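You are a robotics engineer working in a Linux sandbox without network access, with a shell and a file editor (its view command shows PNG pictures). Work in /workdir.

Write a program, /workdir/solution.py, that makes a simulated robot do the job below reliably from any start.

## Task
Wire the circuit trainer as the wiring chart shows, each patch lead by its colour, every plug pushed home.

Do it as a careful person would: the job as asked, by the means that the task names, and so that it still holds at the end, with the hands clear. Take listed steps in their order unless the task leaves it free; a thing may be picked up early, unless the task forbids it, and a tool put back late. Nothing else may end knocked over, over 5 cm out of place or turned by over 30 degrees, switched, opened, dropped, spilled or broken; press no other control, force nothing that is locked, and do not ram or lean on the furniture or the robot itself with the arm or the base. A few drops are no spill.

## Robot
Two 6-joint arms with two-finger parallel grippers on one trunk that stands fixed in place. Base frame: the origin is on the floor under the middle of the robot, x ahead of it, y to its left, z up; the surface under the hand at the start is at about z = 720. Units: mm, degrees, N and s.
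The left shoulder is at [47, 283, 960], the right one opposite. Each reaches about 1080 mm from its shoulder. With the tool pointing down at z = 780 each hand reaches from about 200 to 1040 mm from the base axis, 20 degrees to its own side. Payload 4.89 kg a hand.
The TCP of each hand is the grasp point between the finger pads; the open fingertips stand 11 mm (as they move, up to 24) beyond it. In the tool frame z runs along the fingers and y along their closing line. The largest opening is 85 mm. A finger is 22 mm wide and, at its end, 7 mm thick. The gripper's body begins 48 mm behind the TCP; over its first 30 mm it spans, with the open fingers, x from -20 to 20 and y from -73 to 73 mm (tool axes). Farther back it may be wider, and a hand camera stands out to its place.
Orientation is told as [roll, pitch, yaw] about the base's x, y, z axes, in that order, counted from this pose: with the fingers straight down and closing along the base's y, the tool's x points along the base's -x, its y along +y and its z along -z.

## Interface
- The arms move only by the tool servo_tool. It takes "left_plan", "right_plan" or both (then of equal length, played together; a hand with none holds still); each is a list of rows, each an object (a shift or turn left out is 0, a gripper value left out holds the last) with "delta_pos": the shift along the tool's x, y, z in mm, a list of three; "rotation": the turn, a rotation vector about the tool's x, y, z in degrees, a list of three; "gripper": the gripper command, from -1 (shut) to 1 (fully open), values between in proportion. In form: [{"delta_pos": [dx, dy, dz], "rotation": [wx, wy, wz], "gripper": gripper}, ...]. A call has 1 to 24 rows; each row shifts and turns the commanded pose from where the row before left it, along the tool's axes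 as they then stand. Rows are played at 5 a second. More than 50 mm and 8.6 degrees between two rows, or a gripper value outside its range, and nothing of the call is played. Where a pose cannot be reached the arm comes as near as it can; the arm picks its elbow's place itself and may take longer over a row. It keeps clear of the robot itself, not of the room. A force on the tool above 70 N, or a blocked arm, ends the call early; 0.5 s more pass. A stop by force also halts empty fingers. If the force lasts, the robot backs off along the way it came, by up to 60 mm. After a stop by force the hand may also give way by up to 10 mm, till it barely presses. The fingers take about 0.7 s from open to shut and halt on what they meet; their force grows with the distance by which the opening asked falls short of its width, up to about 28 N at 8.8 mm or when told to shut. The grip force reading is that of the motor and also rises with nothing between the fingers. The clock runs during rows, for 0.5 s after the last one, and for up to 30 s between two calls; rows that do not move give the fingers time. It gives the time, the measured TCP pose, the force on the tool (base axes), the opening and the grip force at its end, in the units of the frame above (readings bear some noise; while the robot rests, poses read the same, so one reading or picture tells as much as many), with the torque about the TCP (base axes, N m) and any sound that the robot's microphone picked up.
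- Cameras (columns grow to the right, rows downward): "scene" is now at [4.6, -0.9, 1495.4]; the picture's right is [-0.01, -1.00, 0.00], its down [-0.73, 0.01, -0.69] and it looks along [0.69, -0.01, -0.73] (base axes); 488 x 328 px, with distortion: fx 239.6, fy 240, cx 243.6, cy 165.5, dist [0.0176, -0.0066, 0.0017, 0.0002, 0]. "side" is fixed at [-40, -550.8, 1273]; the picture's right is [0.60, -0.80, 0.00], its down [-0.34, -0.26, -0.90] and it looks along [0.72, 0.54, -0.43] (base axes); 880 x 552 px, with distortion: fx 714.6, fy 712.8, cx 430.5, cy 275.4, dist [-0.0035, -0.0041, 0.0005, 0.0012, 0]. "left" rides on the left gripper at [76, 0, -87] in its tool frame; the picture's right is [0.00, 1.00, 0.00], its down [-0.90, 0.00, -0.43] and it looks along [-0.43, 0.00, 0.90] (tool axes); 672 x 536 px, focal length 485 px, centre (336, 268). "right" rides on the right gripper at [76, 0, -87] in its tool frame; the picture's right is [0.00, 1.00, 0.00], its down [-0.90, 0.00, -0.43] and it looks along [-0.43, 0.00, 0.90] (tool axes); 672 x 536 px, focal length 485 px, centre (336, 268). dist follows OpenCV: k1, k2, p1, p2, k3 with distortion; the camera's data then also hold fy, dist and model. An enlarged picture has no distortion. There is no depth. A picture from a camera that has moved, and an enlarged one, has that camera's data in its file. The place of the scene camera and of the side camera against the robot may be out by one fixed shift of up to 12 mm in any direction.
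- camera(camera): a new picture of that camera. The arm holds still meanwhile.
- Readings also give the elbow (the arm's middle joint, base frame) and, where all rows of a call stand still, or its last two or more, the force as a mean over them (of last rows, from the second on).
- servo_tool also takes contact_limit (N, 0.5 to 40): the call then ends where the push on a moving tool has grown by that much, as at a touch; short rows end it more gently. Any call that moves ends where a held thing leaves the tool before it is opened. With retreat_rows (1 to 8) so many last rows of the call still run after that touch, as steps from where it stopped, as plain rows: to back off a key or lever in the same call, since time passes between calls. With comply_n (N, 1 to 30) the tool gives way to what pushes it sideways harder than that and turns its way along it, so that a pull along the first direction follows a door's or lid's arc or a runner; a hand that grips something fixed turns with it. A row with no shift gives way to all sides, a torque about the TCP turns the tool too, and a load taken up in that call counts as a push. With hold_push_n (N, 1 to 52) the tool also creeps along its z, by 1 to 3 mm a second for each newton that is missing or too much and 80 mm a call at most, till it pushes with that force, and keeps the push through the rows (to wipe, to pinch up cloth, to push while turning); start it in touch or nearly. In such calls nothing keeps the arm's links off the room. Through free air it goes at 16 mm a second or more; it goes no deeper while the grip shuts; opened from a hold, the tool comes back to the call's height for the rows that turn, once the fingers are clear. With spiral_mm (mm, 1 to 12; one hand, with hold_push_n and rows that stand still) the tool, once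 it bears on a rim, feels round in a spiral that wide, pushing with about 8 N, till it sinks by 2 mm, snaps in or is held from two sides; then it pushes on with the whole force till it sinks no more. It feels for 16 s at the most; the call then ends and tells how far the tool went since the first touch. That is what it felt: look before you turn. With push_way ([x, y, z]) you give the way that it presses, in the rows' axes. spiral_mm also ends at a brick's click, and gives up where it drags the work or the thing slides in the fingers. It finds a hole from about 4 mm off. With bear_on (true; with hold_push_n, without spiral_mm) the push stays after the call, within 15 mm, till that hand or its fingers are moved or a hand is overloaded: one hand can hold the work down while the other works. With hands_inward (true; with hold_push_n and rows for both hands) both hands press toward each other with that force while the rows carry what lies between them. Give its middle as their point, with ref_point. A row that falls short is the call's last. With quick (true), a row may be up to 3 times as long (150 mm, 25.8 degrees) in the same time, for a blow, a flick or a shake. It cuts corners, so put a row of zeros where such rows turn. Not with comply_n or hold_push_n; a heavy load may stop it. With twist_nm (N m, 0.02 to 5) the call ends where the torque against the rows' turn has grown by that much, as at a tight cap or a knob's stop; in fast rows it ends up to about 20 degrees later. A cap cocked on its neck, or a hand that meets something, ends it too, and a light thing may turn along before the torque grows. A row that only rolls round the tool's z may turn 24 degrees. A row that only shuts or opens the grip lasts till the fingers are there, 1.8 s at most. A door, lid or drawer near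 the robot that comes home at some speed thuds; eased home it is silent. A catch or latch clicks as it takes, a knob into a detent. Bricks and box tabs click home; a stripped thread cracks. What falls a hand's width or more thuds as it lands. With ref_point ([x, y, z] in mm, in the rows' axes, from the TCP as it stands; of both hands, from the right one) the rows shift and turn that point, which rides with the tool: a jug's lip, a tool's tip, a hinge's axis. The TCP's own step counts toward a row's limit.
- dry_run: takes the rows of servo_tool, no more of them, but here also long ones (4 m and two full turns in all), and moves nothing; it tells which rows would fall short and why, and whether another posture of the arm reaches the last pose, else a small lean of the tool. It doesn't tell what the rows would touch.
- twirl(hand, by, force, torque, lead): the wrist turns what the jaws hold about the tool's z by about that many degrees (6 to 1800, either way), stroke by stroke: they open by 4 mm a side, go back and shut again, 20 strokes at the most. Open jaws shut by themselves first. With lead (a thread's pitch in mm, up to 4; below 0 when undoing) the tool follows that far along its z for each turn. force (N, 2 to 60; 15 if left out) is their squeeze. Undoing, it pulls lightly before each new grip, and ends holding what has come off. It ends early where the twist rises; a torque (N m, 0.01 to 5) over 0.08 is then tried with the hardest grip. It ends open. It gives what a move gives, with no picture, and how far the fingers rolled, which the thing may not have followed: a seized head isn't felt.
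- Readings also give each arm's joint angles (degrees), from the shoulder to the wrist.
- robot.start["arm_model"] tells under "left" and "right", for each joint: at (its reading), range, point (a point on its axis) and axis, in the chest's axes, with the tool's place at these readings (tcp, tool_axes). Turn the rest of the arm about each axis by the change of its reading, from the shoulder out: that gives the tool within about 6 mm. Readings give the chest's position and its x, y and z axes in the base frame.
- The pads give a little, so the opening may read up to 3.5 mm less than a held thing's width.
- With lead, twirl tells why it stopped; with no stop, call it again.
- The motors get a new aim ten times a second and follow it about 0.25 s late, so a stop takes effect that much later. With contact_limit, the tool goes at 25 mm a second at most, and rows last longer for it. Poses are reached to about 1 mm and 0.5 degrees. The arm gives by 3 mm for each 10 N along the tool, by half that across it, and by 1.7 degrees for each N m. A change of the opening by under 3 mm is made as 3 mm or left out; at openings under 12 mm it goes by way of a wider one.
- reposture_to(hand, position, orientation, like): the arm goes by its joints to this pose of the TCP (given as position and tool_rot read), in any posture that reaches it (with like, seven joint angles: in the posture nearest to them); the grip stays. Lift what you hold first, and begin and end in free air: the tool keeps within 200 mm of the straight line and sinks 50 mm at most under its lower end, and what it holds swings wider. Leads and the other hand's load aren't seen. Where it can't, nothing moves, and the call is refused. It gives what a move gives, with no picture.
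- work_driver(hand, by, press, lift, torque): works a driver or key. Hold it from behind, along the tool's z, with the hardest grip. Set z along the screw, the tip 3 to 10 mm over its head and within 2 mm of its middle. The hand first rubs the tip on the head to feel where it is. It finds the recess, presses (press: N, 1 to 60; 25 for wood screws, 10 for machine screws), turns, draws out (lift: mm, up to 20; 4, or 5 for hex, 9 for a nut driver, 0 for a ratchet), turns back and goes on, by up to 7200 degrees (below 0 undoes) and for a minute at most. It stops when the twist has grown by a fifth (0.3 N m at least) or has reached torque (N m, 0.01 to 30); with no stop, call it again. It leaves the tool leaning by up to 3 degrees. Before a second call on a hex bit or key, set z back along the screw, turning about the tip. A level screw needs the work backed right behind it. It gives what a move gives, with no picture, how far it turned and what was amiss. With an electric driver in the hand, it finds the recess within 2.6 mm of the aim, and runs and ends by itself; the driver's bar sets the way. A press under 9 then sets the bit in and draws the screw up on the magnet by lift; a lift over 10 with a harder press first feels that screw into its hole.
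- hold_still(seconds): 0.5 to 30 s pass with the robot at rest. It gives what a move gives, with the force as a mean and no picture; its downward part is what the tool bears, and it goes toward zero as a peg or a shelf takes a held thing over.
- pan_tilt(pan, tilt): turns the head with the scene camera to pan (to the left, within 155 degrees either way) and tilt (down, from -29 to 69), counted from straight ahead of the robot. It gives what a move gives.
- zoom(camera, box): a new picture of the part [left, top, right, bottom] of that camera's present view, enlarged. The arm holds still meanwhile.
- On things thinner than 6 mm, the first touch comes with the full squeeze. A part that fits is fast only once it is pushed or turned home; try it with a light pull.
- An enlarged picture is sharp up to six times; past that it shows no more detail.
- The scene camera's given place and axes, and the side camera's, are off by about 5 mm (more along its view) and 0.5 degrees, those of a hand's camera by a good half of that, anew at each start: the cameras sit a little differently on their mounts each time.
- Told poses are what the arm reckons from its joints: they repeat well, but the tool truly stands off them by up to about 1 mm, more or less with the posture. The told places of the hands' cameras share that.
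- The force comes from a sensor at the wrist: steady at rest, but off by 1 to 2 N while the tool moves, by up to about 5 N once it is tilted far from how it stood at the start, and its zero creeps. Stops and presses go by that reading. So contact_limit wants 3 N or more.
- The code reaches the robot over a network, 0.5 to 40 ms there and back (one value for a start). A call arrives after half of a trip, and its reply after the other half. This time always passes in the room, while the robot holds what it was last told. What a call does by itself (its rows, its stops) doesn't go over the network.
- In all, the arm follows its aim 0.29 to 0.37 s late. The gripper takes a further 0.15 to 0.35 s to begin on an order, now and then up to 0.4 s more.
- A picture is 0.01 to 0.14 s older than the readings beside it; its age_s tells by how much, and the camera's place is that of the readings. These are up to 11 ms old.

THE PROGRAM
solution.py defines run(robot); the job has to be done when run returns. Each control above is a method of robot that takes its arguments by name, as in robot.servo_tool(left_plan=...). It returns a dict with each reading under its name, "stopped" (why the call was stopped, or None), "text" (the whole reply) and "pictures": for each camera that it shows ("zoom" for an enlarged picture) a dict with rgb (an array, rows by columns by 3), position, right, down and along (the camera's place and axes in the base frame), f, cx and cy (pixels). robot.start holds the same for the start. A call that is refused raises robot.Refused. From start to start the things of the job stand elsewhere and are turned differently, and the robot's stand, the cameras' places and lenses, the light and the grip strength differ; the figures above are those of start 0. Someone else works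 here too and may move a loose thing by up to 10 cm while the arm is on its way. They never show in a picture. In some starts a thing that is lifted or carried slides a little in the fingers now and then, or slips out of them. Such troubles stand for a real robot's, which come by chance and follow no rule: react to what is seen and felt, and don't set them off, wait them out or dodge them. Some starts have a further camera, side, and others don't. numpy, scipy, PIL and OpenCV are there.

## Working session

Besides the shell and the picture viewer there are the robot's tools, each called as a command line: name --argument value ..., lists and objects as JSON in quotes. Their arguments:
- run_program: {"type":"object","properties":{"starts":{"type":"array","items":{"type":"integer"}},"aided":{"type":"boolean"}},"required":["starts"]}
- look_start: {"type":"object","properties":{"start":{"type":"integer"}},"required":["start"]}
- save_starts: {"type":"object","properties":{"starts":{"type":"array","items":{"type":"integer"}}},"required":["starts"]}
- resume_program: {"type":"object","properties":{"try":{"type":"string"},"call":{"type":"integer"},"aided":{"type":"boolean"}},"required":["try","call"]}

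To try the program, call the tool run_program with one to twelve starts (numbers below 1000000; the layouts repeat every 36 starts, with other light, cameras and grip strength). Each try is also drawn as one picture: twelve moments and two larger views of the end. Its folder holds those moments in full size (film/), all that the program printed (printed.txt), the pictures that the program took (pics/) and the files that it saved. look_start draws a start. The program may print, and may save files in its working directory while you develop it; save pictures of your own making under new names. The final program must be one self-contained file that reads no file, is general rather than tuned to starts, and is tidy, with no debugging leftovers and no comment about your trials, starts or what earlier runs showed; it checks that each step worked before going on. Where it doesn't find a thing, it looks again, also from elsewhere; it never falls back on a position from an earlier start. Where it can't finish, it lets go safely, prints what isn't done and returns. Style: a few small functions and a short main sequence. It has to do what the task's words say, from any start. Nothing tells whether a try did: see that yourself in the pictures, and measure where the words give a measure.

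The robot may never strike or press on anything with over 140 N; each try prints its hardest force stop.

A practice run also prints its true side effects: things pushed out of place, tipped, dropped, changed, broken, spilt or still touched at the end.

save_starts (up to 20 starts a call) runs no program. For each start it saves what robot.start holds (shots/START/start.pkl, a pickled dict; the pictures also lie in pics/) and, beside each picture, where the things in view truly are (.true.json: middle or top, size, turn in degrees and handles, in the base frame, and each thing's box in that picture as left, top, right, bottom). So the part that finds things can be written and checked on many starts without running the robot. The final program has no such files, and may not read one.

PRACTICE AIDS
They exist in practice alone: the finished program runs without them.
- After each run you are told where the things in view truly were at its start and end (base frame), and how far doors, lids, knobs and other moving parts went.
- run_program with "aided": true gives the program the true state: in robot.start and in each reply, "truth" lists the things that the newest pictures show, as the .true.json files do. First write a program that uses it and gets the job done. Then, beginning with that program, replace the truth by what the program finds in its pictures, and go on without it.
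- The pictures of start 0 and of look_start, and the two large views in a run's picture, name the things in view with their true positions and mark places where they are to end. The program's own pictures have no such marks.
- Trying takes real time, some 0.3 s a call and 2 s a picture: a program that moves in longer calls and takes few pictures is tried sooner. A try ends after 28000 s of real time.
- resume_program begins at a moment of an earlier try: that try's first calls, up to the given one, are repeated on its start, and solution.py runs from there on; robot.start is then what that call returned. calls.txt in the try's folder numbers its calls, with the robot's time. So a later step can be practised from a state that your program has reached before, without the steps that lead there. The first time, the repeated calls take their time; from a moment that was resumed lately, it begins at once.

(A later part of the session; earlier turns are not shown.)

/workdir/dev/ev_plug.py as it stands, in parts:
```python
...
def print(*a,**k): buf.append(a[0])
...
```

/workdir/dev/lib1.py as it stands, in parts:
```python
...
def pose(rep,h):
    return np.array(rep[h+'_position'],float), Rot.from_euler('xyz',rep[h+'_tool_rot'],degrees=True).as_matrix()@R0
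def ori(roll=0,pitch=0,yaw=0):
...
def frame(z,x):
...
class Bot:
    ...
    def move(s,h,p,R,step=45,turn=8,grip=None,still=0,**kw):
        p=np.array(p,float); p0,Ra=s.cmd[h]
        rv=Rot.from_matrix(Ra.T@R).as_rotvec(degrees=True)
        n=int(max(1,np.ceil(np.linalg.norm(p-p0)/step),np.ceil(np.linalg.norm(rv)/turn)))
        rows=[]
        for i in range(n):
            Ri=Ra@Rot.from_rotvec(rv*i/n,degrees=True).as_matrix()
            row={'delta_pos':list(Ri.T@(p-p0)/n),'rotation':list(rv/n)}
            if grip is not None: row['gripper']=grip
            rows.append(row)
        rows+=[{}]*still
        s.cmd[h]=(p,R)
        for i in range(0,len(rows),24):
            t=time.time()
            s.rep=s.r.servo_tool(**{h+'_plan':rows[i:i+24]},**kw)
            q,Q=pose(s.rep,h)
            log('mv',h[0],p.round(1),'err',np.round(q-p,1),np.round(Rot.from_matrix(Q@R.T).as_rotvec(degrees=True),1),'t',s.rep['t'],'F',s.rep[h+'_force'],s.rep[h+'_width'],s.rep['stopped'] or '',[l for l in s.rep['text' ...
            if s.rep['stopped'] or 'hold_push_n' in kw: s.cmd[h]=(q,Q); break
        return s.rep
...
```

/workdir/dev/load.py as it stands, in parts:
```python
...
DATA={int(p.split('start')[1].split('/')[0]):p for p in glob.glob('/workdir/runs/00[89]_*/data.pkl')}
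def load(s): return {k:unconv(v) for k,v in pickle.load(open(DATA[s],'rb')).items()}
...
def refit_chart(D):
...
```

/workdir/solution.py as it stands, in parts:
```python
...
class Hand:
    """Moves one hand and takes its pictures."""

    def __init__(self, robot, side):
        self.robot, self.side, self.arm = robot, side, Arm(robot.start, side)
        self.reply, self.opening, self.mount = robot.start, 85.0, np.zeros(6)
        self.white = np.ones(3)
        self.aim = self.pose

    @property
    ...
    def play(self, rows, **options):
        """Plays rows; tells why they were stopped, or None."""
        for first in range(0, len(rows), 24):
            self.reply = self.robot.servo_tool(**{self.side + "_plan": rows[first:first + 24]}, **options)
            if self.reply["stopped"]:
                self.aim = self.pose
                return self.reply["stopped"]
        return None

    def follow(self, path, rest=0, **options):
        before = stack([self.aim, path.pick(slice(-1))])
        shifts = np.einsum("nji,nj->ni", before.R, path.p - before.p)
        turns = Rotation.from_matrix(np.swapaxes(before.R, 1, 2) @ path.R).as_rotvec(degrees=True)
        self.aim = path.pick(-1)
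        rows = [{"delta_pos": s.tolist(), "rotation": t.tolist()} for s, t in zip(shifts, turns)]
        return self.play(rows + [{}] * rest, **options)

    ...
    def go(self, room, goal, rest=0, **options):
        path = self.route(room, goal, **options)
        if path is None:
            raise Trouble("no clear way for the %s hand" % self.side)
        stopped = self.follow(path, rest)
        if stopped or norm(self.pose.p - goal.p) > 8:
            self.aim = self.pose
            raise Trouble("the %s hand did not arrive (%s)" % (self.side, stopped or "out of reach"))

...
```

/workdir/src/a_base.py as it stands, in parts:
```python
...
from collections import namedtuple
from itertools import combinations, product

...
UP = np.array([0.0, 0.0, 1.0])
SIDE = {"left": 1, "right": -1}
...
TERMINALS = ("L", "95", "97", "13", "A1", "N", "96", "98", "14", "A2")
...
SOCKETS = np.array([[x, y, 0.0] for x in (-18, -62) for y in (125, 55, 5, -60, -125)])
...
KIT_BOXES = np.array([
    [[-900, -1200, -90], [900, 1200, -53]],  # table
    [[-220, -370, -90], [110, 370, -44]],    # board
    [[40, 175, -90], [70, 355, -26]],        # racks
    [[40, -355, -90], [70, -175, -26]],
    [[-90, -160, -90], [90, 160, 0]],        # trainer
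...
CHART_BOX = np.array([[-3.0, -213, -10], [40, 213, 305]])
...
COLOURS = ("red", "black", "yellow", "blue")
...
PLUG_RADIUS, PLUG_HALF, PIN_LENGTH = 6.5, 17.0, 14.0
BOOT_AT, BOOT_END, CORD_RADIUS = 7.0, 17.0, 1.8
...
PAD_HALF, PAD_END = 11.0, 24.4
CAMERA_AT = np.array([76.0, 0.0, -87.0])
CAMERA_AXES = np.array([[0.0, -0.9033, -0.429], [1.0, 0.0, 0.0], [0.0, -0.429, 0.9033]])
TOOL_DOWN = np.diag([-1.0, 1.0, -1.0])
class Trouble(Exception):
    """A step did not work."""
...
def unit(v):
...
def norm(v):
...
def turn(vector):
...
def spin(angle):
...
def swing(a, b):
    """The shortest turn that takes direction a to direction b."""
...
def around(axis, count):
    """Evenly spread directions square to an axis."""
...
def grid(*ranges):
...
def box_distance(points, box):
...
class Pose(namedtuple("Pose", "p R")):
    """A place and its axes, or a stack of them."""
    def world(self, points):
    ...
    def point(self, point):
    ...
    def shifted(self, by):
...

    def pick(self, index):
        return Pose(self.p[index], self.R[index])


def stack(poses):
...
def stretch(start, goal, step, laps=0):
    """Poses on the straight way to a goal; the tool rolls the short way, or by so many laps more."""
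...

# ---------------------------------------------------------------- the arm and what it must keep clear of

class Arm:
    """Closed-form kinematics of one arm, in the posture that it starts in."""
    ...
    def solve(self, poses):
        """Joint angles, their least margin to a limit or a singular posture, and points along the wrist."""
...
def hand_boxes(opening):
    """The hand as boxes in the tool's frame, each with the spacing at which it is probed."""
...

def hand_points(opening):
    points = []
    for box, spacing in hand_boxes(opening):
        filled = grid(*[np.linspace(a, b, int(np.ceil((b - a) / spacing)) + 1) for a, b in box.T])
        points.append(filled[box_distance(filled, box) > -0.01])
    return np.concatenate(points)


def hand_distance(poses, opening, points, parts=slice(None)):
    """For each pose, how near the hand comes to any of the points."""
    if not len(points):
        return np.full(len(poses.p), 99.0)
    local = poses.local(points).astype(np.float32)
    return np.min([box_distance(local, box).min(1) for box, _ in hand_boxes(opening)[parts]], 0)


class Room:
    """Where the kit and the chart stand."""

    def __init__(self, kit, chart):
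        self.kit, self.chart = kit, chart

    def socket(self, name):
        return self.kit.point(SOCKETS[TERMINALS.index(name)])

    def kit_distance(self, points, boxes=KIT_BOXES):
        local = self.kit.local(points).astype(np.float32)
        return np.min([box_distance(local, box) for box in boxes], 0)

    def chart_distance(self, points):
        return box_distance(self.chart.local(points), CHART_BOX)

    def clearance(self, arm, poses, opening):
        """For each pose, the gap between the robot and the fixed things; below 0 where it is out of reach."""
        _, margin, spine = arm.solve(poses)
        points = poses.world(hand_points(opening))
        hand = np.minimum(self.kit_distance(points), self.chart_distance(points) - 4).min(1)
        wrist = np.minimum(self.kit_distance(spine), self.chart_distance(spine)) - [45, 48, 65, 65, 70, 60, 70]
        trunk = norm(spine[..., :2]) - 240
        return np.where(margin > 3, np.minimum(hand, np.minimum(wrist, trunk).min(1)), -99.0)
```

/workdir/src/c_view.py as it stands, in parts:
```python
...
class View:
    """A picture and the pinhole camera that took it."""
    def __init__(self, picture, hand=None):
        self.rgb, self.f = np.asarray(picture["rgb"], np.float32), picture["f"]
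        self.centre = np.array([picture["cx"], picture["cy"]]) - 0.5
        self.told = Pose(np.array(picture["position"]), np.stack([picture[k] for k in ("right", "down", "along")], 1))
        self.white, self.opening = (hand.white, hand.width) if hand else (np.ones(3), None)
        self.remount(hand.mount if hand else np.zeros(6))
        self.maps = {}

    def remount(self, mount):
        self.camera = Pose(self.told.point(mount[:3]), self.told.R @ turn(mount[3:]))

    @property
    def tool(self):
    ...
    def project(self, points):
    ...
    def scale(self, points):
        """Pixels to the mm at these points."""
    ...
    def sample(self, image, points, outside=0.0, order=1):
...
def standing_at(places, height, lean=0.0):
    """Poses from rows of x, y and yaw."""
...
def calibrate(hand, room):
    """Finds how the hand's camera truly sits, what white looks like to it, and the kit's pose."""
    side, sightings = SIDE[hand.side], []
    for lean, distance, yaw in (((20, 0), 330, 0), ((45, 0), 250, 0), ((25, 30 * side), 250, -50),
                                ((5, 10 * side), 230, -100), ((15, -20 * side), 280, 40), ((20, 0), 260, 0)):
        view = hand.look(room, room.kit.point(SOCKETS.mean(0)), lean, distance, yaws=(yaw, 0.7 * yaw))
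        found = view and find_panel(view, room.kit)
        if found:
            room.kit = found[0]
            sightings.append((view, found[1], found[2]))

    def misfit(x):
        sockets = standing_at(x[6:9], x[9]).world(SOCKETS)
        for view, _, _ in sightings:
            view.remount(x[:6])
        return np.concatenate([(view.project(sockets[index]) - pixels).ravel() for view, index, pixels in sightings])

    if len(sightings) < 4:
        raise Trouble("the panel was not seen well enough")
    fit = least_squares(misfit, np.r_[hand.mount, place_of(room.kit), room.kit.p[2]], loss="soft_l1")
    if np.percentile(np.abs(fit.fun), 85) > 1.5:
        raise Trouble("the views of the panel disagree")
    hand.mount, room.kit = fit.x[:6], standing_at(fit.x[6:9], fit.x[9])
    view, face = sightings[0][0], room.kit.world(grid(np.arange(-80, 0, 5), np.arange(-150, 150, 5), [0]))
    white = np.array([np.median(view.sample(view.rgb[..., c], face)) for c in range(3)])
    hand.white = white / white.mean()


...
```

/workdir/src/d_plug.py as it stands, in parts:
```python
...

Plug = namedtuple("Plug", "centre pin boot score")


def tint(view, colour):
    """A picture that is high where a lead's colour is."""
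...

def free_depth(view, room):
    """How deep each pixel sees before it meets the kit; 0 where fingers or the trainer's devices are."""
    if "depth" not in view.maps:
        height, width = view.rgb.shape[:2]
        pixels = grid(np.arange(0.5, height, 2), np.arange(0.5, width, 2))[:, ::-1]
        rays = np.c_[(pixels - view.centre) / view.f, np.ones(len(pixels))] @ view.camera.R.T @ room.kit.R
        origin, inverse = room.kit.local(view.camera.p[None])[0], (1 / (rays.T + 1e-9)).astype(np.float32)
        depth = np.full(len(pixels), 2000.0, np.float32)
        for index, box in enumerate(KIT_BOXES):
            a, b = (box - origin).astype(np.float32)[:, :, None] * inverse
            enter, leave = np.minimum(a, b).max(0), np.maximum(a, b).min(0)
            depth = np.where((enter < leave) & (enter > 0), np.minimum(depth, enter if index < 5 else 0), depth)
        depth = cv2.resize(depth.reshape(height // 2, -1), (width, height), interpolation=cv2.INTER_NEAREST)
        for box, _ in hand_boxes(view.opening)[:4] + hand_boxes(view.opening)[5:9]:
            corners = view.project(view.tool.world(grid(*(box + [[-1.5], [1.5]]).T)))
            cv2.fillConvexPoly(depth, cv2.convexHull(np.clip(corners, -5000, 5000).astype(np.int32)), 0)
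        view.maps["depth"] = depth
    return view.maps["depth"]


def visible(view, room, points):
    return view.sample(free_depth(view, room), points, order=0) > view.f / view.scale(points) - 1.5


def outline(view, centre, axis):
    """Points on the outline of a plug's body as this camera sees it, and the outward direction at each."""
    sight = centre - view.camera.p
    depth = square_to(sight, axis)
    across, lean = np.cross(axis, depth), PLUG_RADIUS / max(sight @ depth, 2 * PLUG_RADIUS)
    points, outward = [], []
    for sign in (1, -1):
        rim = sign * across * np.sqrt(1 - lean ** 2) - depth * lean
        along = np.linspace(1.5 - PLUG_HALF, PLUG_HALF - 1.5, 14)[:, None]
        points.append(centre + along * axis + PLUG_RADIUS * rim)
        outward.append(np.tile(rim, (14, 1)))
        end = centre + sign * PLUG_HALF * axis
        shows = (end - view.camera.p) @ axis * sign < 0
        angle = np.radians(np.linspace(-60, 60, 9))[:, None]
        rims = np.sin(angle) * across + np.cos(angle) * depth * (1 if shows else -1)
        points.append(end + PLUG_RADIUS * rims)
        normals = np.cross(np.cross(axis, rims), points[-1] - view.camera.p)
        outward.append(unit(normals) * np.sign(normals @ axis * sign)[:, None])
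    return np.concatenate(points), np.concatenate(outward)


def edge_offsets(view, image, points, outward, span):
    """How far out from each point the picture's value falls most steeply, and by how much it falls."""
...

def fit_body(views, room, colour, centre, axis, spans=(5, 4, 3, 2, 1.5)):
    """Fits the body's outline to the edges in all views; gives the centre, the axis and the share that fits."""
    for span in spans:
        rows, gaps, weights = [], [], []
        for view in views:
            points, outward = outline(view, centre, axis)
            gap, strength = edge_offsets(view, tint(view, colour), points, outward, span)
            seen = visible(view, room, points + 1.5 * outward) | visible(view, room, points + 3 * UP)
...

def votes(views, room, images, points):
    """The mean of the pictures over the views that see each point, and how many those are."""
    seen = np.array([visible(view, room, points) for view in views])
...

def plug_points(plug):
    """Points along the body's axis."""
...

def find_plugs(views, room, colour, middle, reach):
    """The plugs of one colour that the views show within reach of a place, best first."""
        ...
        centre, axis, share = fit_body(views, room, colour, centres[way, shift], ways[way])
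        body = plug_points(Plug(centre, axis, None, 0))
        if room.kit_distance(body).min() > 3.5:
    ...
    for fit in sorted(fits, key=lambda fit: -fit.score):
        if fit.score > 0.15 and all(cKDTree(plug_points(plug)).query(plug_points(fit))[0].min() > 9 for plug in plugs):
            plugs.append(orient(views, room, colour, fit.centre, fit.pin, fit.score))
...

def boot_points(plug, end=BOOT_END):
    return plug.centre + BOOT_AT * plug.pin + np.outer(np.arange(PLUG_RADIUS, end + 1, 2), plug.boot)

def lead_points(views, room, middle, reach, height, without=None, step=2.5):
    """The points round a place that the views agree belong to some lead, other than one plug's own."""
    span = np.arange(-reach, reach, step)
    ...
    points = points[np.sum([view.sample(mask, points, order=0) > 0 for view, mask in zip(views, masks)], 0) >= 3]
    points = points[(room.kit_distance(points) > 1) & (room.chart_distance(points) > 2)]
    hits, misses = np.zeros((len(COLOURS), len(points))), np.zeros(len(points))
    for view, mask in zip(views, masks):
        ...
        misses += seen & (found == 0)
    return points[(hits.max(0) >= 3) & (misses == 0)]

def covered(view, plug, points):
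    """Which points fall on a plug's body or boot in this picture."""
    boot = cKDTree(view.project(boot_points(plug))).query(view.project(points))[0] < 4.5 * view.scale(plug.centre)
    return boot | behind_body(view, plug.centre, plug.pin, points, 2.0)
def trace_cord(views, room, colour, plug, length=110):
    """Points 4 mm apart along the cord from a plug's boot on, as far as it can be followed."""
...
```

View /workdir/dev/a.png

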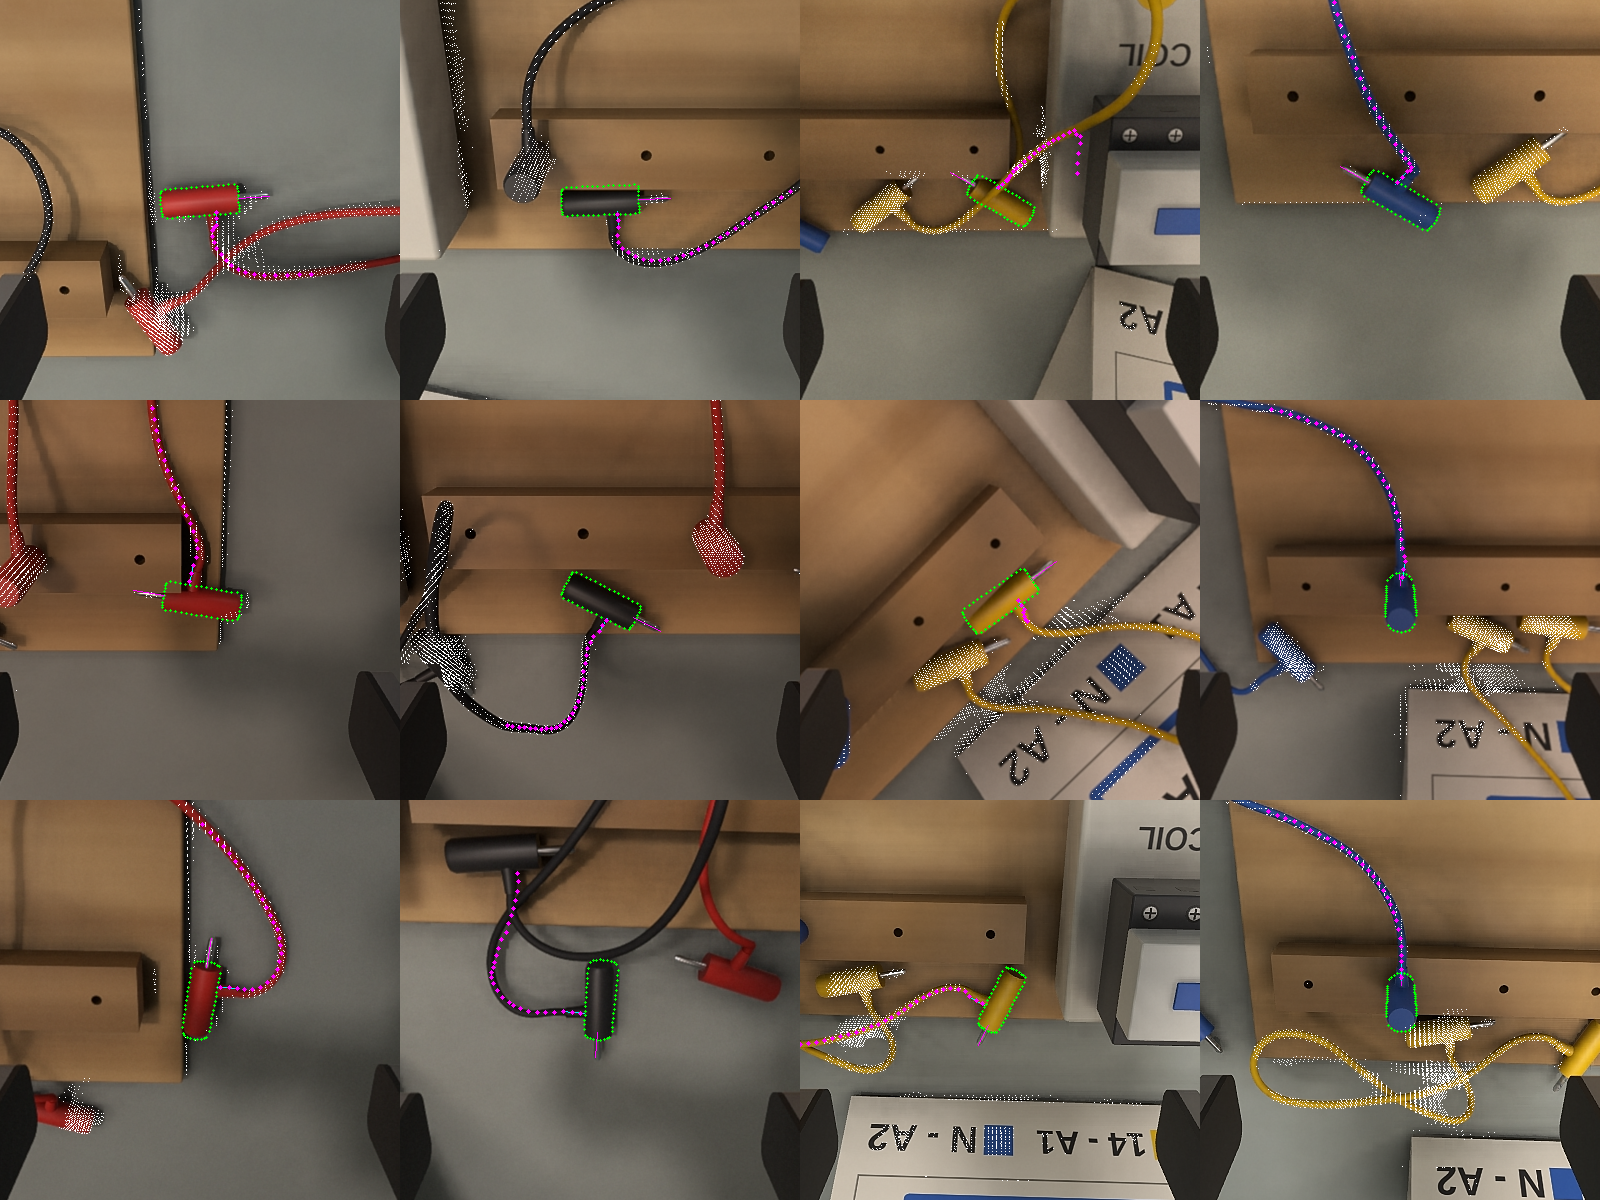

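```bash
cd /workdir && python - <<'EOF'
s=open('src/a_base.py').read()
a=s.index('class Room:')
s=s[:a]+'''class Room:
    """Where the kit and the chart stand, and which sockets hold a plug."""

    def __init__(self, kit, chart):
        self.kit, self.chart, self.plugged = kit, chart, set()

    def socket(self, name):
        return self.kit.point(SOCKETS[TERMINALS.index(name)])

    def kit_distance(self, points, boxes=KIT_BOXES):
        local = self.kit.local(points).astype(np.float32)
        return np.min([box_distance(local, box) for box in boxes], 0)

    def chart_distance(self, points):
        return box_distance(self.chart.local(points), CHART_BOX)

    def distance(self, points):
        """How far points are from all that must not be hit, with some play at the sides."""
        plugs = [SOCKETS[TERMINALS.index(name)] + [[-6, -6, 0], [6, 6, 2 * PLUG_HALF]] for name in self.plugged]
        boxes = np.array(list(KIT_BOXES) + plugs) + [[-0.7, -0.7, 0], [0.7, 0.7, 0]]
        return np.minimum(self.kit_distance(points, boxes), self.chart_distance(points) - 2)

    def clearance(self, arm, poses, probes):
        """For each pose, the gap between these things and the arm with its probes; -99 where it is out of reach."""
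        _, margin, spine = arm.solve(poses)
        wrist = np.minimum(self.distance(spine) - [45, 48, 65, 65, 70, 60, 70], norm(spine[..., :2]) - 240).min(1)
        gap = np.where(margin > 3, wrist, -99.0)
        gap[gap > 0] = np.minimum(gap[gap > 0], self.distance(poses.pick(gap > 0).world(probes)).min(1))
        return gap
'''
s=s.replace('''def hand_points(opening):
''','''@lru_cache
def hand_points(opening):
''').replace("from itertools","from functools import lru_cache\nfrom itertools")
a=s.index('def hand_distance'); b=s.index('class Room:')
s=s[:a]+'''def hand_distance(poses, opening, points):
    """For each pose and each point, how near the hand comes to the point."""
    local = poses.local(points).astype(np.float32)
    return np.min([box_distance(local, box) for box, _ in hand_boxes(opening)], 0)


'''+s[b:]
s=s.replace('''    def pick(self, index):''','''    def back(self, by):
        return Pose(self.p - by * self.R[..., 2], self.R)

    def pick(self, index):''')
open('src/a_base.py','w').write(s)
EOF
cat > src/b_hand.py <<'EOF'


class Hand:
    """Moves one hand and takes its pictures."""

    def __init__(self, robot, side):
        self.robot, self.side, self.arm = robot, side, Arm(robot.start, side)
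        self.reply, self.opening, self.load = robot.start, 85.0, np.zeros((0, 3))
        self.mount, self.white, self.kit = np.zeros(6), np.ones(3), None
        self.aim = self.pose

    @property
    def pose(self):
        turned = Rotation.from_euler("xyz", self.reply[self.side + "_tool_rot"], degrees=True).as_matrix()
        return Pose(np.array(self.reply[self.side + "_position"], float), turned @ TOOL_DOWN)

    @property
    def force(self):
        return np.array(self.reply[self.side + "_force"], float)

    @property
    def width(self):
        return self.reply[self.side + "_width"]

    @property
    def probes(self):
        """Points on the hand and on what it holds, in the tool's frame."""
        return np.concatenate([hand_points(max(self.opening, 13.0)), self.load])

    def play(self, rows, **options):
        """Plays rows; tells why they were stopped, or None."""
        for first in range(0, len(rows), 24):
            self.reply = self.robot.servo_tool(**{self.side + "_plan": rows[first:first + 24]}, **options)
            if self.reply["stopped"]:
                self.aim = self.pose
                return self.reply["stopped"]
        return None

    def follow(self, path, rest=0, **options):
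        before = stack([self.aim, path.pick(slice(-1))])
        shifts = np.einsum("nji,nj->ni", before.R, path.p - before.p)
        turns = Rotation.from_matrix(np.swapaxes(before.R, 1, 2) @ path.R).as_rotvec(degrees=True)
        self.aim = path.pick(-1)
        rows = [{"delta_pos": s.tolist(), "rotation": t.tolist()} for s, t in zip(shifts, turns)]
        return self.play(rows + [{}] * rest, **options)

    def move(self, goal, step=40.0, **options):
        return self.follow(stretch(self.aim, goal, step), **options)

    def grip(self, opening):
        if opening != self.opening:
            self.opening, self.load = opening, self.load[:0]
            self.play([{"gripper": opening / 42.5 - 1}])

    def route(self, room, goal, start=None, above=0.0, probes=None, margin=10.0):
        """A clear path to the goal, or None: straight, or up, across (at least that high) and down."""
        start, probes = start or self.aim, self.probes if probes is None else probes
        margin = min(margin, max(room.clearance(self.arm, stack([start, goal]), probes).min(), 1) - 1)
        for lift, laps in product((0, 40, 100, 200), (0, 1, -1)):
            top = max(start.p[2], goal.p[2], above) + lift
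            a, b = (pose.shifted(UP * (top - pose.p[2]) * (lift + above > 0)) for pose in (start, goal))
            legs = [stretch(start, a, 45), stretch(a, b, 45, laps), stretch(b, goal, 45)]
            path = stack([leg for leg, needed in zip(legs, (norm(a.p - start.p), 1, norm(b.p - goal.p))) if needed])
            if np.abs(np.diff(self.arm.solve(stack([start, path]))[0], axis=0)).max() < 40:
                if room.clearance(self.arm, halved(stack([start, path])), probes).min() > margin:
                    return path
        return None

    def go(self, room, goal, above=0.0, **options):
        path = self.route(room, goal, above=above)
        if path is None:
            raise Trouble("no clear way for the %s hand" % self.side)
        stopped = self.follow(path, **options)
        if stopped or norm(self.pose.p - goal.p) > 8:
            self.aim = self.pose
            raise Trouble("the %s hand did not arrive (%s)" % (self.side, stopped or "out of reach"))

    def park(self, room):
        spot = Pose(np.array([400.0, 520.0 * SIDE[self.side], 1090.0]), TOOL_DOWN)
        if norm(self.aim.p - spot.p) > 5:
            self.go(room, spot)

    def picture(self):
        return View(self.robot.camera(camera=self.side)["pictures"][self.side], self)

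    def close_up(self, point, size):
        """An enlarged picture, that many mm wide, of a point in view."""
        camera = remounted(Pose(self.pose.point(CAMERA_AT), self.pose.R @ CAMERA_AXES), self.mount)
        lens, (x, y, z) = self.robot.start["pictures"][self.side], camera.local(point[None])[0]
        half, extent = lens["f"] * size / z / 2, np.array(lens["rgb"].shape[1::-1])
        middle = np.clip(lens["f"] * np.array([x, y]) / z + [lens["cx"], lens["cy"]], half, extent - half)
        box = np.r_[middle - half, middle + half].round().astype(int).tolist()
        return View(self.robot.zoom(camera=self.side, box=box)["pictures"]["zoom"], self)

    def look(self, room, target, lean, distance, yaws=(0, -25, 25, -50, 50)):
        """A picture of the target from that far, leaning by (towards the robot, to the left) degrees, or None."""
        along = turn([-lean[1], -lean[0], 0]) @ -UP
        for extra, yaw in product((0, -30, 40, 90), yaws):
            level = spin(yaw * SIDE[self.side]) @ TOOL_DOWN
            axes = swing(level @ CAMERA_AXES[:, 2], along) @ level
            goal = Pose(target - along * (distance + extra) - axes @ CAMERA_AT, axes)
            if room.clearance(self.arm, stack([goal]), self.probes)[0] > 25 and self.route(room, goal):
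                self.go(room, goal, rest=1)
                return self.picture()
        return None

    def survey(self, room, target, distance=310, count=4):
        """Pictures of a place from several sides."""
        self.grip(85.0)
        views = []
        for lean in ((27, 0), (6, 25), (-13, 0), (6, -25), (0, 0), (30, -28), (30, 28), (42, 0), (15, 12), (15, -12)):
            if len(views) < count:
                view = self.look(room, target, (lean[0], lean[1] * SIDE[self.side]), distance)
                views += [view] if view else []
        return views
EOF
python - <<'EOF'
s=open('/workdir/src/a_base.py').read()
s=s.replace('''

# ---------------------------------------------------------------- the arm''','''

def halved(path):
    """The poses of a path after its first, and those half-way between them."""
    turns = Rotation.from_matrix(path.R[1:] @ np.swapaxes(path.R[:-1], 1, 2)).as_rotvec(degrees=True)
    return stack([path.pick(slice(1, None)), Pose((path.p[1:] + path.p[:-1]) / 2, turn(turns / 2) @ path.R[:-1])])


def remounted(camera, mount):
    return Pose(camera.point(mount[:3]), camera.R @ turn(mount[3:]))


# ---------------------------------------------------------------- the arm''')
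open('/workdir/src/a_base.py','w').write(s)
s=open('/workdir/src/c_view.py').read()
s=s.replace('''        self.remount(hand.mount if hand else np.zeros(6))
        self.maps = {}

    def remount(self, mount):
        self.camera = Pose(self.told.point(mount[:3]), self.told.R @ turn(mount[3:]))
''','''        self.camera, self.maps = remounted(self.told, hand.mount) if hand else self.told, {}
''').replace("view.remount(x[:6])","view.camera = remounted(view.told, x[:6])")
s=s.replace("    hand.mount, room.kit = fit.x[:6], standing_at(fit.x[6:9], fit.x[9])\n","    hand.mount = fit.x[:6]\n    hand.kit = room.kit = standing_at(fit.x[6:9], fit.x[9])\n")
open('/workdir/src/c_view.py','w').write(s)

s=open('/workdir/src/d_plug.py').read()
s=s.replace('''Plug = namedtuple("Plug", "centre pin boot score")
''','''class Plug(namedtuple("Plug", "centre pin boot score")):
    """The middle of a plug's body, the directions of its pin and boot, and how well the pictures showed it."""

    @property
    def tip(self):
        return self.centre + (PLUG_HALF + PIN_LENGTH) * self.pin

    @property
    def spine(self):
        return self.centre + np.outer(np.linspace(-11, 11, 6), self.pin)

    @property
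    def boot_line(self):
        return self.centre + BOOT_AT * self.pin + np.outer(np.arange(PLUG_RADIUS, BOOT_END + 1, 2), self.boot)

    @property
    def surface(self):
        rims = [self.centre + end * self.pin + PLUG_RADIUS * around(self.pin, 10) for end in (-PLUG_HALF, 0, PLUG_HALF)]
        return np.concatenate(rims + [[self.tip]])

    def within(self, pose):
        return Plug(pose.local(self.centre[None])[0], self.pin @ pose.R, self.boot @ pose.R, self.score)

    def out_of(self, pose):
        return Plug(pose.point(self.centre), pose.R @ self.pin, pose.R @ self.boot, self.score)
''')
a=s.index('def plug_points'); b=s.index('def find_plugs'); s=s[:a]+s[b:]
a=s.index('def boot_points'); b=s.index('def lead_points'); s=s[:a]+s[b:]
s=s.replace("plug_points(Plug(centre, axis, None, 0))","Plug(centre, axis, None, 0).spine").replace("plug_points(plug)","plug.spine").replace("plug_points(fit)","fit.spine").replace("boot_points(plug)","plug.boot_line")
a=s.index('def free_depth'); b=s.index('def outline')
s=s[:a]+'''def free_depth(view, room):
    """How deep each pixel sees before it meets the kit: 0 on the fingers, below 0 on the trainer's devices."""
    if "depth" not in view.maps:
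        height, width = view.rgb.shape[:2]
        rows, columns = np.arange(0.5, height, 2), np.arange(0.5, width, 2)
        pixels = grid(rows, columns)[:, ::-1]
        rays = np.c_[(pixels - view.centre) / view.f, np.ones(len(pixels))] @ view.camera.R.T @ room.kit.R
        origin, inverse = room.kit.local(view.camera.p[None])[0], (1 / (rays.T + 1e-9)).astype(np.float32)
        depth = np.full(len(pixels), 2000.0, np.float32)
        for index, box in enumerate(KIT_BOXES):
            a, b = (box - origin).astype(np.float32)[:, :, None] * inverse
            enter, leave = np.minimum(a, b).max(0), np.maximum(a, b).min(0)
            depth = np.where((0 < enter) & (enter < np.minimum(leave, np.abs(depth))), enter if index < 5 else -enter, depth)
        depth = cv2.resize(depth.reshape(len(rows), -1), (width, height), interpolation=cv2.INTER_NEAREST)
        for box, _ in hand_boxes(view.opening)[:4] + hand_boxes(view.opening)[5:9]:
            corners = view.project(view.tool.world(grid(*(box + [[-1.5], [1.5]]).T)))
            cv2.fillConvexPoly(depth, cv2.convexHull(np.clip(corners, -5000, 5000).astype(np.int32)), 0)
        view.maps["depth"] = depth
    return view.maps["depth"]


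def visible(view, room, points, plain=True):
    """Which points nothing hides; if plain, only those that are not seen against a device."""
    depth = view.sample(free_depth(view, room), points, order=0)
    return (depth if plain else np.abs(depth)) > view.f / view.scale(points) - 1.5


'''+s[b:]
a=s.index('def fit_body'); b=s.index('def votes')
s=s[:a]+'''def fit_body(views, room, colour, centre, axis, spans=(5, 4, 3, 2, 1.5), stiffness=0.02):
    """Fits the body's outline to the edges in all views; gives the centre, the axis and the share that fits."""
    moved = np.zeros(6)
    for span in spans:
        rows, gaps, weights = [], [], []
        for view in views:
            points, outward = outline(view, centre, axis)
            gap, strength = edge_offsets(view, tint(view, colour), points, outward, span)
            seen = visible(view, room, points + 1.5 * outward, False) | visible(view, room, points + 3 * UP, False)
            rows.append(np.c_[outward, np.cross(points - centre, outward) / PLUG_HALF][seen])
            gaps.append(gap[seen])
            weights.append(np.clip(strength[seen] / 0.3, 0, 1))
        rows, gaps, weights, change = np.concatenate(rows), np.concatenate(gaps), np.concatenate(weights), np.zeros(6)
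        for tolerance in (span, span / 2, span / 3, span / 4):
            trust = weights / (1 + ((gaps - rows @ change) / tolerance) ** 2) ** 2
            change = np.linalg.solve(rows.T @ (rows * trust[:, None]) + (stiffness + 0.04 * span) * np.eye(6),
                                     rows.T @ (trust * gaps) - stiffness * moved)
        centre, axis, moved = centre + change[:3], turn(np.degrees(change[3:] / PLUG_HALF)) @ axis, moved + change
    return centre, axis, np.sum(weights * (np.abs(gaps - rows @ change) < 0.7)) / max(len(gaps), min(24 * len(views), 70))


'''+s[b:]
s=s.replace('''    return points[(hits.max(0) >= 3) & (misses == 0)]''','''    return {colour: points[(count >= 3) & (misses == 0)] for colour, count in zip(COLOURS, hits)}''')
s=s.replace('''    """The points round a place that the views agree belong to some lead, other than one plug's own."""''','''    """For each colour, the points round a place that the views agree belong to its lead, leaving out one plug."""''')
s=s.replace("(room.chart_distance(points) > 2)]\n    hits","(room.chart_distance(points) > 6)]\n    hits")
open('/workdir/src/d_plug.py','w').write(s)
EOF
cat > src/e_plan.py <<'EOF'


# ---------------------------------------------------------------- planning grasps

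Grasp = namedtuple("Grasp", "cost pose opening")

# Angles between the fingers and the pin at which a plug can be stood up, each with its cost.
# Above 0 the pin leans towards the camera.
LEANS = {0: 0.0, 15: 0.0, 30: 0.0, 45: 0.5, 60: 2.0, -15: 1.0, -60: 4.0, -75: 4.0}
AZIMUTHS = np.arange(0.0, 360.0, 15.0)


def pinches(point, axis, leans, shifts, bites):
    """Poses that pinch a rod from above, with a corner of the pads so far along it and so far past it; and their leans."""
    roll, lean, shift, bite = grid(AZIMUTHS, leans, shifts, bites).T[..., None]
    closing = turn(roll * axis) @ unit(np.cross(axis, [1e-3, 0, 1]))
    beside, sign, sin, cos = np.cross(closing, axis), np.where(lean < 0, -1, 1), np.sin(np.radians(lean)), np.cos(np.radians(lean))
    axes = np.stack([sin * axis + cos * beside, closing, cos * axis - sin * beside], -1)
    corner = point + shift * axis - sign * bite * beside
    from_above = axes[:, 2, 2] < -0.4
    return Pose(corner + sign * PAD_HALF * axes[..., 0] - PAD_END * axes[..., 2], axes).pick(from_above), lean[from_above, 0]


def hold(poses, line):
    """How many of a line's points are well between the pads."""
    x, _, z = np.moveaxis(poses.local(line), -1, 0)
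    return np.clip(np.minimum(PAD_HALF - np.abs(x), PAD_END - z) / 3, 0, 1).sum(1)


def tangle(poses, opening, leads):
    """The cost of the leads that lie between or under the fingers, or in the rest of the hand's way."""
    fingers = np.array([[-PAD_HALF - 1, -opening / 2 - 7, PAD_END - 36], [PAD_HALF + 1, opening / 2 + 7, PAD_END]])
    near = leads[norm(leads - poses.p.mean(0)) < 70]
    pinched = (box_distance(poses.local(near), fingers) < 0).sum(1)
    brushed = (hand_distance(poses, opening, leads[::6]) < 1).sum(1)
    return 1.5 * np.sqrt(pinched) + 0.8 * np.sqrt(brushed)


def rate(hand, room, poses, costs, openings, spared, gap, leads):
    """The best of these poses, as grasps, that keep clear of the kit and stay that far from the spared points."""
    grasps = []
    for extra, opening in enumerate(openings):
        tips = grid([-PAD_HALF, PAD_HALF], np.outer([-1, 1], [5, opening / 2 + 7]).ravel(), [PAD_END])
        index = np.flatnonzero(np.isfinite(costs))
        index = index[room.distance(poses.pick(index).world(tips)).min(1) > 0.6]
        for width in (opening, opening - 9):
            index = index[hand_distance(poses.pick(index), width, spared).min(1) > gap]
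        index = index[hand.arm.solve(poses.pick(index))[1] > 5]
        index = index[np.argsort(costs[index])[:700]]
        clear = room.clearance(hand.arm, poses.pick(index), hand_points(opening))
        index, clear = index[clear > 0.6], clear[clear > 0.6]
        if len(index):
            total = costs[index] + extra + np.maximum(1.2 - clear, 0) + tangle(poses.pick(index), opening, leads)
            grasps += [Grasp(cost, poses.pick(i), opening) for cost, i in zip(total, index)]
    return grasps


def distinct(grasps, count):
    """The cheapest grasps, no two turned alike."""
    chosen = []
    for grasp in sorted(grasps, key=lambda grasp: grasp.cost):
        if len(chosen) < count and all(np.sum(grasp.pose.R * other.pose.R) < 2.97 for other in chosen):
            chosen.append(grasp)
    return chosen


def body_grasps(hand, room, plug, leads, to_stand=True):
    """Grasps on a plug's body: those in which it can be stood in a socket, or else any."""
    grasps, line = [], plug.centre + np.outer(np.arange(0.5 - PLUG_HALF, PLUG_HALF), plug.pin)
    for axis in [plug.pin] if to_stand else [plug.pin, -plug.pin]:
        leans = list(LEANS) if to_stand else [0, 30, 45, 60, 75, 90, -60, -75]
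        poses, lean = pinches(plug.centre, axis, leans, np.arange(-26, 5, 2), (4.2, 4.9, 5.6, 8, 11))
        held = hold(poses, line)
        costs = np.where(held > 4, 14 / np.maximum(held, 4), np.inf)
        if to_stand:
            lowest = ((poses.world([[-PAD_HALF, 0, PAD_END], [PAD_HALF, 0, PAD_END]]) - plug.centre) @ axis).max(1)
            hides_pin = np.maximum(poses.R[:, :, 0] @ plug.boot - 0.3, 0)
            costs = np.where(lowest < 10, costs + [LEANS[a] for a in lean] + 3 * hides_pin, np.inf)
        grasps += rate(hand, room, poses, costs, (22.0, 17.0), plug.boot_line, 3.8, leads)
    return distinct(grasps, 24)


def cord_grasps(hand, room, plug, cord, leads):
    """Grasps on the cord, the nearer to the plug the better."""
    grasps, others = [], leads[cKDTree(cord).query(leads)[0] > 6]
    for index in range(3, len(cord) - 1, 2):
        poses, _ = pinches(cord[index], unit(cord[index + 1] - cord[index - 1]), (70, 90, -70), (-11, -7), (1.2, 2.5, 4, 6))
        held = hold(poses, cord[max(index - 3, 0):index + 4])
        costs = np.where(held > 1.2, 2 + 6 / np.maximum(held, 1) + 0.15 * index, np.inf)
        grasps += rate(hand, room, poses, costs, (15.0,), plug.surface, 1.5, others)
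    return distinct(grasps, 24)


def upright(held, socket, height, azimuths):
    """Tool poses that hold a plug upright with its tip that high over a socket."""
    axes = spin(azimuths) @ swing(held.pin, -UP)
    return Pose(socket + height * UP - axes @ held.tip, axes)


def seating_costs(hand, room, held, terminal, leads, wanted):
    """The cost of each azimuth for setting a held plug into a terminal, with other terminals still wanted."""
    socket = room.socket(terminal)
    poses = upright(held, socket, -PIN_LENGTH, AZIMUTHS)
    stages = stack([poses, poses.shifted(50 * UP), poses.back(35)])
    gap = room.clearance(hand.arm, stages, hand_points(22.0)).reshape(3, -1).min(0)
    margin = hand.arm.solve(stages)[1].reshape(3, -1).min(0)
    costs = np.where(gap > 4, 0.3 * np.maximum(10 - gap, 0) + 0.15 * np.maximum(15 - margin, 0), np.inf)
    boots = poses.R @ held.boot
    cords = socket + boots[:, None] * np.arange(20.0, 101, 10)[:, None]
    for other in wanted - {terminal}:
        costs += 4 * np.exp(-(norm(cords - room.socket(other)).min(1) / 22) ** 2)
    costs += 1.5 * (room.distance(cords[:, :3] + 10 * UP).min(1) < 2) + 0.6 * (boots @ room.kit.R[:, 0] + 1)
    return costs + tangle(poses, 22.0, leads)
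EOF
cat > dev/t_plan.py <<'EOF'
exec(open('/workdir/dev/load.py').read())
class R: pass
WIR={'red':('L','95'),'black':('13','96'),'yellow':('A1','14'),'blue':('N','A2')}
for s in (eval(sys.argv[1]) if len(sys.argv)>1 else sorted(DATA)):
    D=load(s); ch=refit_chart(D); rb=R(); rb.start=pickle.load(open(f'/workdir/shots/{s}/start.pkl','rb'))
    for col in COLOURS:
        side='left' if col in('red','black') else 'right'
        room=Room(D['kit',side],ch); hand=Hand(rb,side)
        T=[t for t in D['truth'] if t['name']==col+' patch plug']
        views=[v for v in D['close',col] if v]
        plugs=find_plugs(views,room,col,np.array(T[0]['centre']),60)
        p=min(plugs,key=lambda p:norm(p.centre-T[0]['centre']))
        leads=np.concatenate(list(lead_points(views,room,p.centre,90,100,p).values()))
        t=time.time(); G=body_grasps(hand,room,p,leads); t1=time.time()
        best=[]
        for term in WIR[col]:
            c=[(g.cost+seating_costs(hand,room,p.within(g.pose),term,np.zeros((0,3)),set()).min(),k) for k,g in enumerate(G)]
            if c:
                c,k=min(c); h=p.within(G[k].pose); best.append('%.1f(%.1f,%d)'%(c,G[k].cost,round(np.degrees(np.arctan2(h.pin[0],h.pin[2])))))
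        t2=time.time()
        A=body_grasps(hand,room,p,leads,False); C=cord_grasps(hand,room,p,trace_cord(views,room,col,p),leads)
        print(s,col,room.kit.local(p.centre[None])[0].round(),(p.pin@room.kit.R).round(1),best,'any %.1f cord %.1f'%(A[0].cost if A else 99,C[0].cost if C else 99),'t %.1f %.1f %.1f'%(t1-t,t2-t1,time.time()-t2))
EOF
python dev/t_plan.py
```

```text
0 red [ 20. 395. -46.] [-0.1  1.   0. ] ['10.5(10.5,60)', '10.5(10.5,60)'] any 7.9 cord 4.8 t 0.1 0.1 0.2
0 black [ 80. 221. -38.] [-0.1  1.   0. ] [] any 99.0 cord 5.2 t 0.0 0.0 0.2
0 yellow [  88. -181.  -37.] [-0.6 -0.8  0.1] [] any 99.0 cord 12.7 t 0.0 0.0 0.1
0 blue [ 105. -292.  -37.] [-0.5 -0.8  0. ] ['7.9(5.0,-75)', '5.9(5.0,-75)'] any 0.9 cord 3.7 t 0.1 0.0 0.3
1 red [ 14. 390. -46.] [ 1.   0.3 -0. ] [] any 18.8 cord 99.0 t 0.0 0.0 0.1
1 black [120. 229. -41.] [-0.8 -0.5  0.4] ['12.3(12.2,60)', '12.5(12.2,60)'] any 10.2 cord 7.3 t 0.0 0.0 0.2
1 yellow [  55. -195.  -10.] [-0. -0. -1.] ['1.0(0.8,15)', '0.8(0.8,15)'] any 0.7 cord 3.9 t 0.5 0.4 0.8
1 blue [ 110. -273.  -38.] [-0.4 -0.9  0. ] ['3.0(3.0,45)', '3.0(3.0,45)'] any 0.9 cord 3.7 t 0.0 0.1 0.3
5 red [ 77. 362. -37.] [-0.2 -1.   0. ] ['1.7(1.7,30)', '1.9(1.8,30)'] any 1.2 cord 5.5 t 0.1 0.3 0.3
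5 black [ 88. 247. -38.] [0.5 0.9 0.1] [] any 4.6 cord 5.8 t 0.0 0.0 0.2
5 yellow [  81. -211.  -37.] [0.2 1.  0.1] [] any 99.0 cord 99.0 t 0.0 0.0 0.1
5 blue [  56. -290.  -10.] [ 0. -0. -1.] ['0.8(0.8,15)', '0.8(0.8,15)'] any 0.7 cord 3.9 t 0.5 0.3 0.7
8 red [ 44. 411. -46.] [-0.8 -0.6 -0. ] ['3.8(3.8,30)', '4.0(3.8,30)'] any 2.8 cord 4.4 t 0.1 0.1 0.4
8 black [122. 223. -46.] [-0.3  0.9  0.1] [] any 99.0 cord 11.1 t 0.0 0.0 0.1
8 yellow [  85. -223.  -37.] [0. 1. 0.] [] any 99.0 cord 4.2 t 0.0 0.0 0.1
8 blue [  87. -309.  -36.] [-0.   1.   0.1] [] any 99.0 cord 4.5 t 0.0 0.0 0.1
12 red [ 77. 358. -37.] [-0.5  0.8 -0. ] [] any 99.0 cord 5.6 t 0.0 0.0 0.2
12 black [117. 195. -27.] [-0.2 -0.4  0.9] [] any 4.2 cord 99.0 t 0.0 0.0 0.5
12 yellow [  88. -223.  -37.] [0.7 0.7 0. ] [] any 99.0 cord 4.6 t 0.0 0.0 0.3
12 blue [  54. -290.  -10.] [-0. -0. -1.] ['0.8(0.8,15)', '0.8(0.8,15)'] any 0.7 cord 4.2 t 0.7 0.4 0.7
13 red [ 64. 378. -46.] [-1.   0.1  0. ] [] any 99.0 cord 5.8 t 0.0 0.0 0.1
13 black [144. 246. -46.] [ 1.  -0.  -0.1] ['6.1(5.7,-60)', '5.7(5.7,-60)'] any 0.8 cord 3.7 t 0.1 0.1 0.1
13 yellow [  96. -188.  -37.] [ 0.9 -0.4 -0. ] [] any 2.8 cord 7.2 t 0.1 0.0 0.2
13 blue [  56. -290.  -11.] [-0. -0. -1.] ['0.8(0.8,15)', '0.8(0.8,15)'] any 0.7 cord 4.0 t 0.6 0.3 0.8
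17 red [ 39. 398. -47.] [ 1.  -0.3 -0. ] ['5.9(5.9,45)', '5.9(5.9,45)'] any 2.6 cord 8.3 t 0.1 0.1 0.2
17 black [151. 256. -47.] [-0.9 -0.4  0.1] [] any 1.2 cord 3.6 t 0.0 0.0 0.2
17 yellow [  56. -194.  -10.] [-0. -0. -1.] ['1.0(0.8,30)', '0.8(0.8,15)'] any 0.7 cord 3.9 t 0.5 0.3 0.6
17 blue [  86. -268.  -37.] [-0.   1.   0.1] [] any 99.0 cord 4.5 t 0.0 0.0 0.1
19 red [ 14. 398. -46.] [ 0.7 -0.7  0. ] ['2.0(2.0,30)', '2.1(2.0,30)'] any 1.0 cord 6.8 t 0.1 0.1 0.2
19 black [106. 250. -38.] [-1.  -0.1  0. ] ['6.4(6.4,60)', '6.4(6.4,60)'] any 2.5 cord 99.0 t 0.0 0.1 0.1
19 yellow [ 108. -195.  -38.] [-1.  0.  0.] ['6.6(6.5,60)', '6.6(6.5,60)'] any 1.2 cord 3.6 t 0.0 0.0 0.3
19 blue [  96. -288.  -37.] [-0.7 -0.7  0. ] ['3.9(3.9,60)', '3.9(3.9,60)'] any 0.8 cord 5.1 t 0.0 0.1 0.3
22 red [ 45. 382. -46.] [ 1.  -0.1 -0. ] [] any 99.0 cord 7.0 t 0.0 0.0 0.1
22 black [138. 213. -46.] [ 0.5 -0.8 -0. ] ['4.9(4.0,45)', '4.7(4.0,45)'] any 2.7 cord 7.0 t 0.1 0.1 0.2
22 yellow [  55. -195.  -10.] [-0.  0. -1.] ['1.0(0.9,30)', '0.8(0.8,15)'] any 0.7 cord 4.2 t 0.4 0.3 0.4
22 blue [  88. -344.  -36.] [0.2 1.  0. ] [] any 99.0 cord 8.5 t 0.0 0.0 0.2
23 red [ 81. 377. -45.] [-1.  0.  0.] [] any 99.0 cord 3.7 t 0.0 0.0 0.2
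23 black [ 84. 252. -38.] [-0.3  1.  -0. ] [] any 99.0 cord 6.1 t 0.0 0.0 0.1
23 yellow [ 101. -198.  -38.] [-0.7 -0.7 -0. ] [] any 1.0 cord 5.4 t 0.0 0.0 0.3
23 blue [  71. -377.  -39.] [-0.7  0.7  0.1] ['21.6(20.9,60)', '21.5(20.9,60)'] any 11.9 cord 7.2 t 0.1 0.2 0.3
25 red [ 74. 393. -45.] [-0.2 -1.   0.1] ['2.9(2.7,45)', '2.9(2.7,45)'] any 2.2 cord 3.7 t 0.0 0.1 0.2
25 black [137. 211. -47.] [ 1.  0. -0.] ['7.6(7.3,60)', '7.8(7.3,60)'] any 0.8 cord 5.4 t 0.0 0.0 0.2
25 yellow [  55. -195.  -10.] [-0. -0. -1.] ['1.0(0.8,15)', '0.8(0.8,15)'] any 0.7 cord 4.2 t 0.4 0.3 0.7
25 blue [  24. -262.  -37.] [-0.4 -0.9  0. ] [] any 99.0 cord 4.8 t 0.0 0.0 0.2
30 red [ 86. 378. -41.] [ 0.4  0.8 -0.4] ['1.7(1.7,30)', '1.9(1.7,30)'] any 0.9 cord 5.8 t 0.1 0.3 0.3
30 black [ 93. 230. -38.] [ 0.3 -0.9  0.1] [] any 99.0 cord 4.8 t 0.0 0.0 0.2
30 yellow [  55. -195.  -10.] [-0. -0. -1.] ['1.0(0.8,15)', '0.8(0.8,15)'] any 0.7 cord 4.2 t 0.4 0.4 0.6
30 blue [ 100. -298.  -38.] [ 0.1 -1.   0. ] ['4.4(4.4,60)', '4.5(4.4,60)'] any 0.9 cord 4.5 t 0.0 0.0 0.4
32 red [ 43. 413. -47.] [ 0.2 -1.   0. ] ['2.5(2.5,30)', '2.5(2.5,30)'] any 2.5 cord 4.2 t 0.0 0.1 0.2
32 black [135. 219. -47.] [-0.7  0.7  0. ] ['6.6(5.6,60)', '6.9(5.6,60)'] any 1.5 cord 99.0 t 0.0 0.0 0.1
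32 yellow [  56. -195.  -10.] [-0.  0. -1.] ['1.0(0.8,30)', '0.8(0.8,15)'] any 0.7 cord 4.2 t 0.4 0.3 0.4
32 blue [  57. -289.  -11.] [-0.  0. -1.] ['0.8(0.8,15)', '0.8(0.8,15)'] any 0.7 cord 4.2 t 0.4 0.6 0.7
35 red [ 56. 335. -11.] [-0.  0. -1.] ['0.8(0.8,15)', '0.8(0.8,30)'] any 0.7 cord 4.2 t 0.6 0.3 0.9
35 black [120. 263. -43.] [ 0.8  0.5 -0.4] ['6.0(5.9,30)', '5.9(5.9,30)'] any 3.8 cord 10.5 t 0.2 0.2 0.2
35 yellow [  96. -207.  -37.] [ 0.  -1.   0.1] [] any 2.6 cord 4.8 t 0.0 0.0 0.3
35 blue [  55. -289.  -10.] [-0.  0. -1.] ['0.8(0.8,15)', '0.8(0.8,15)'] any 0.7 cord 4.0 t 0.7 0.3 0.7
```

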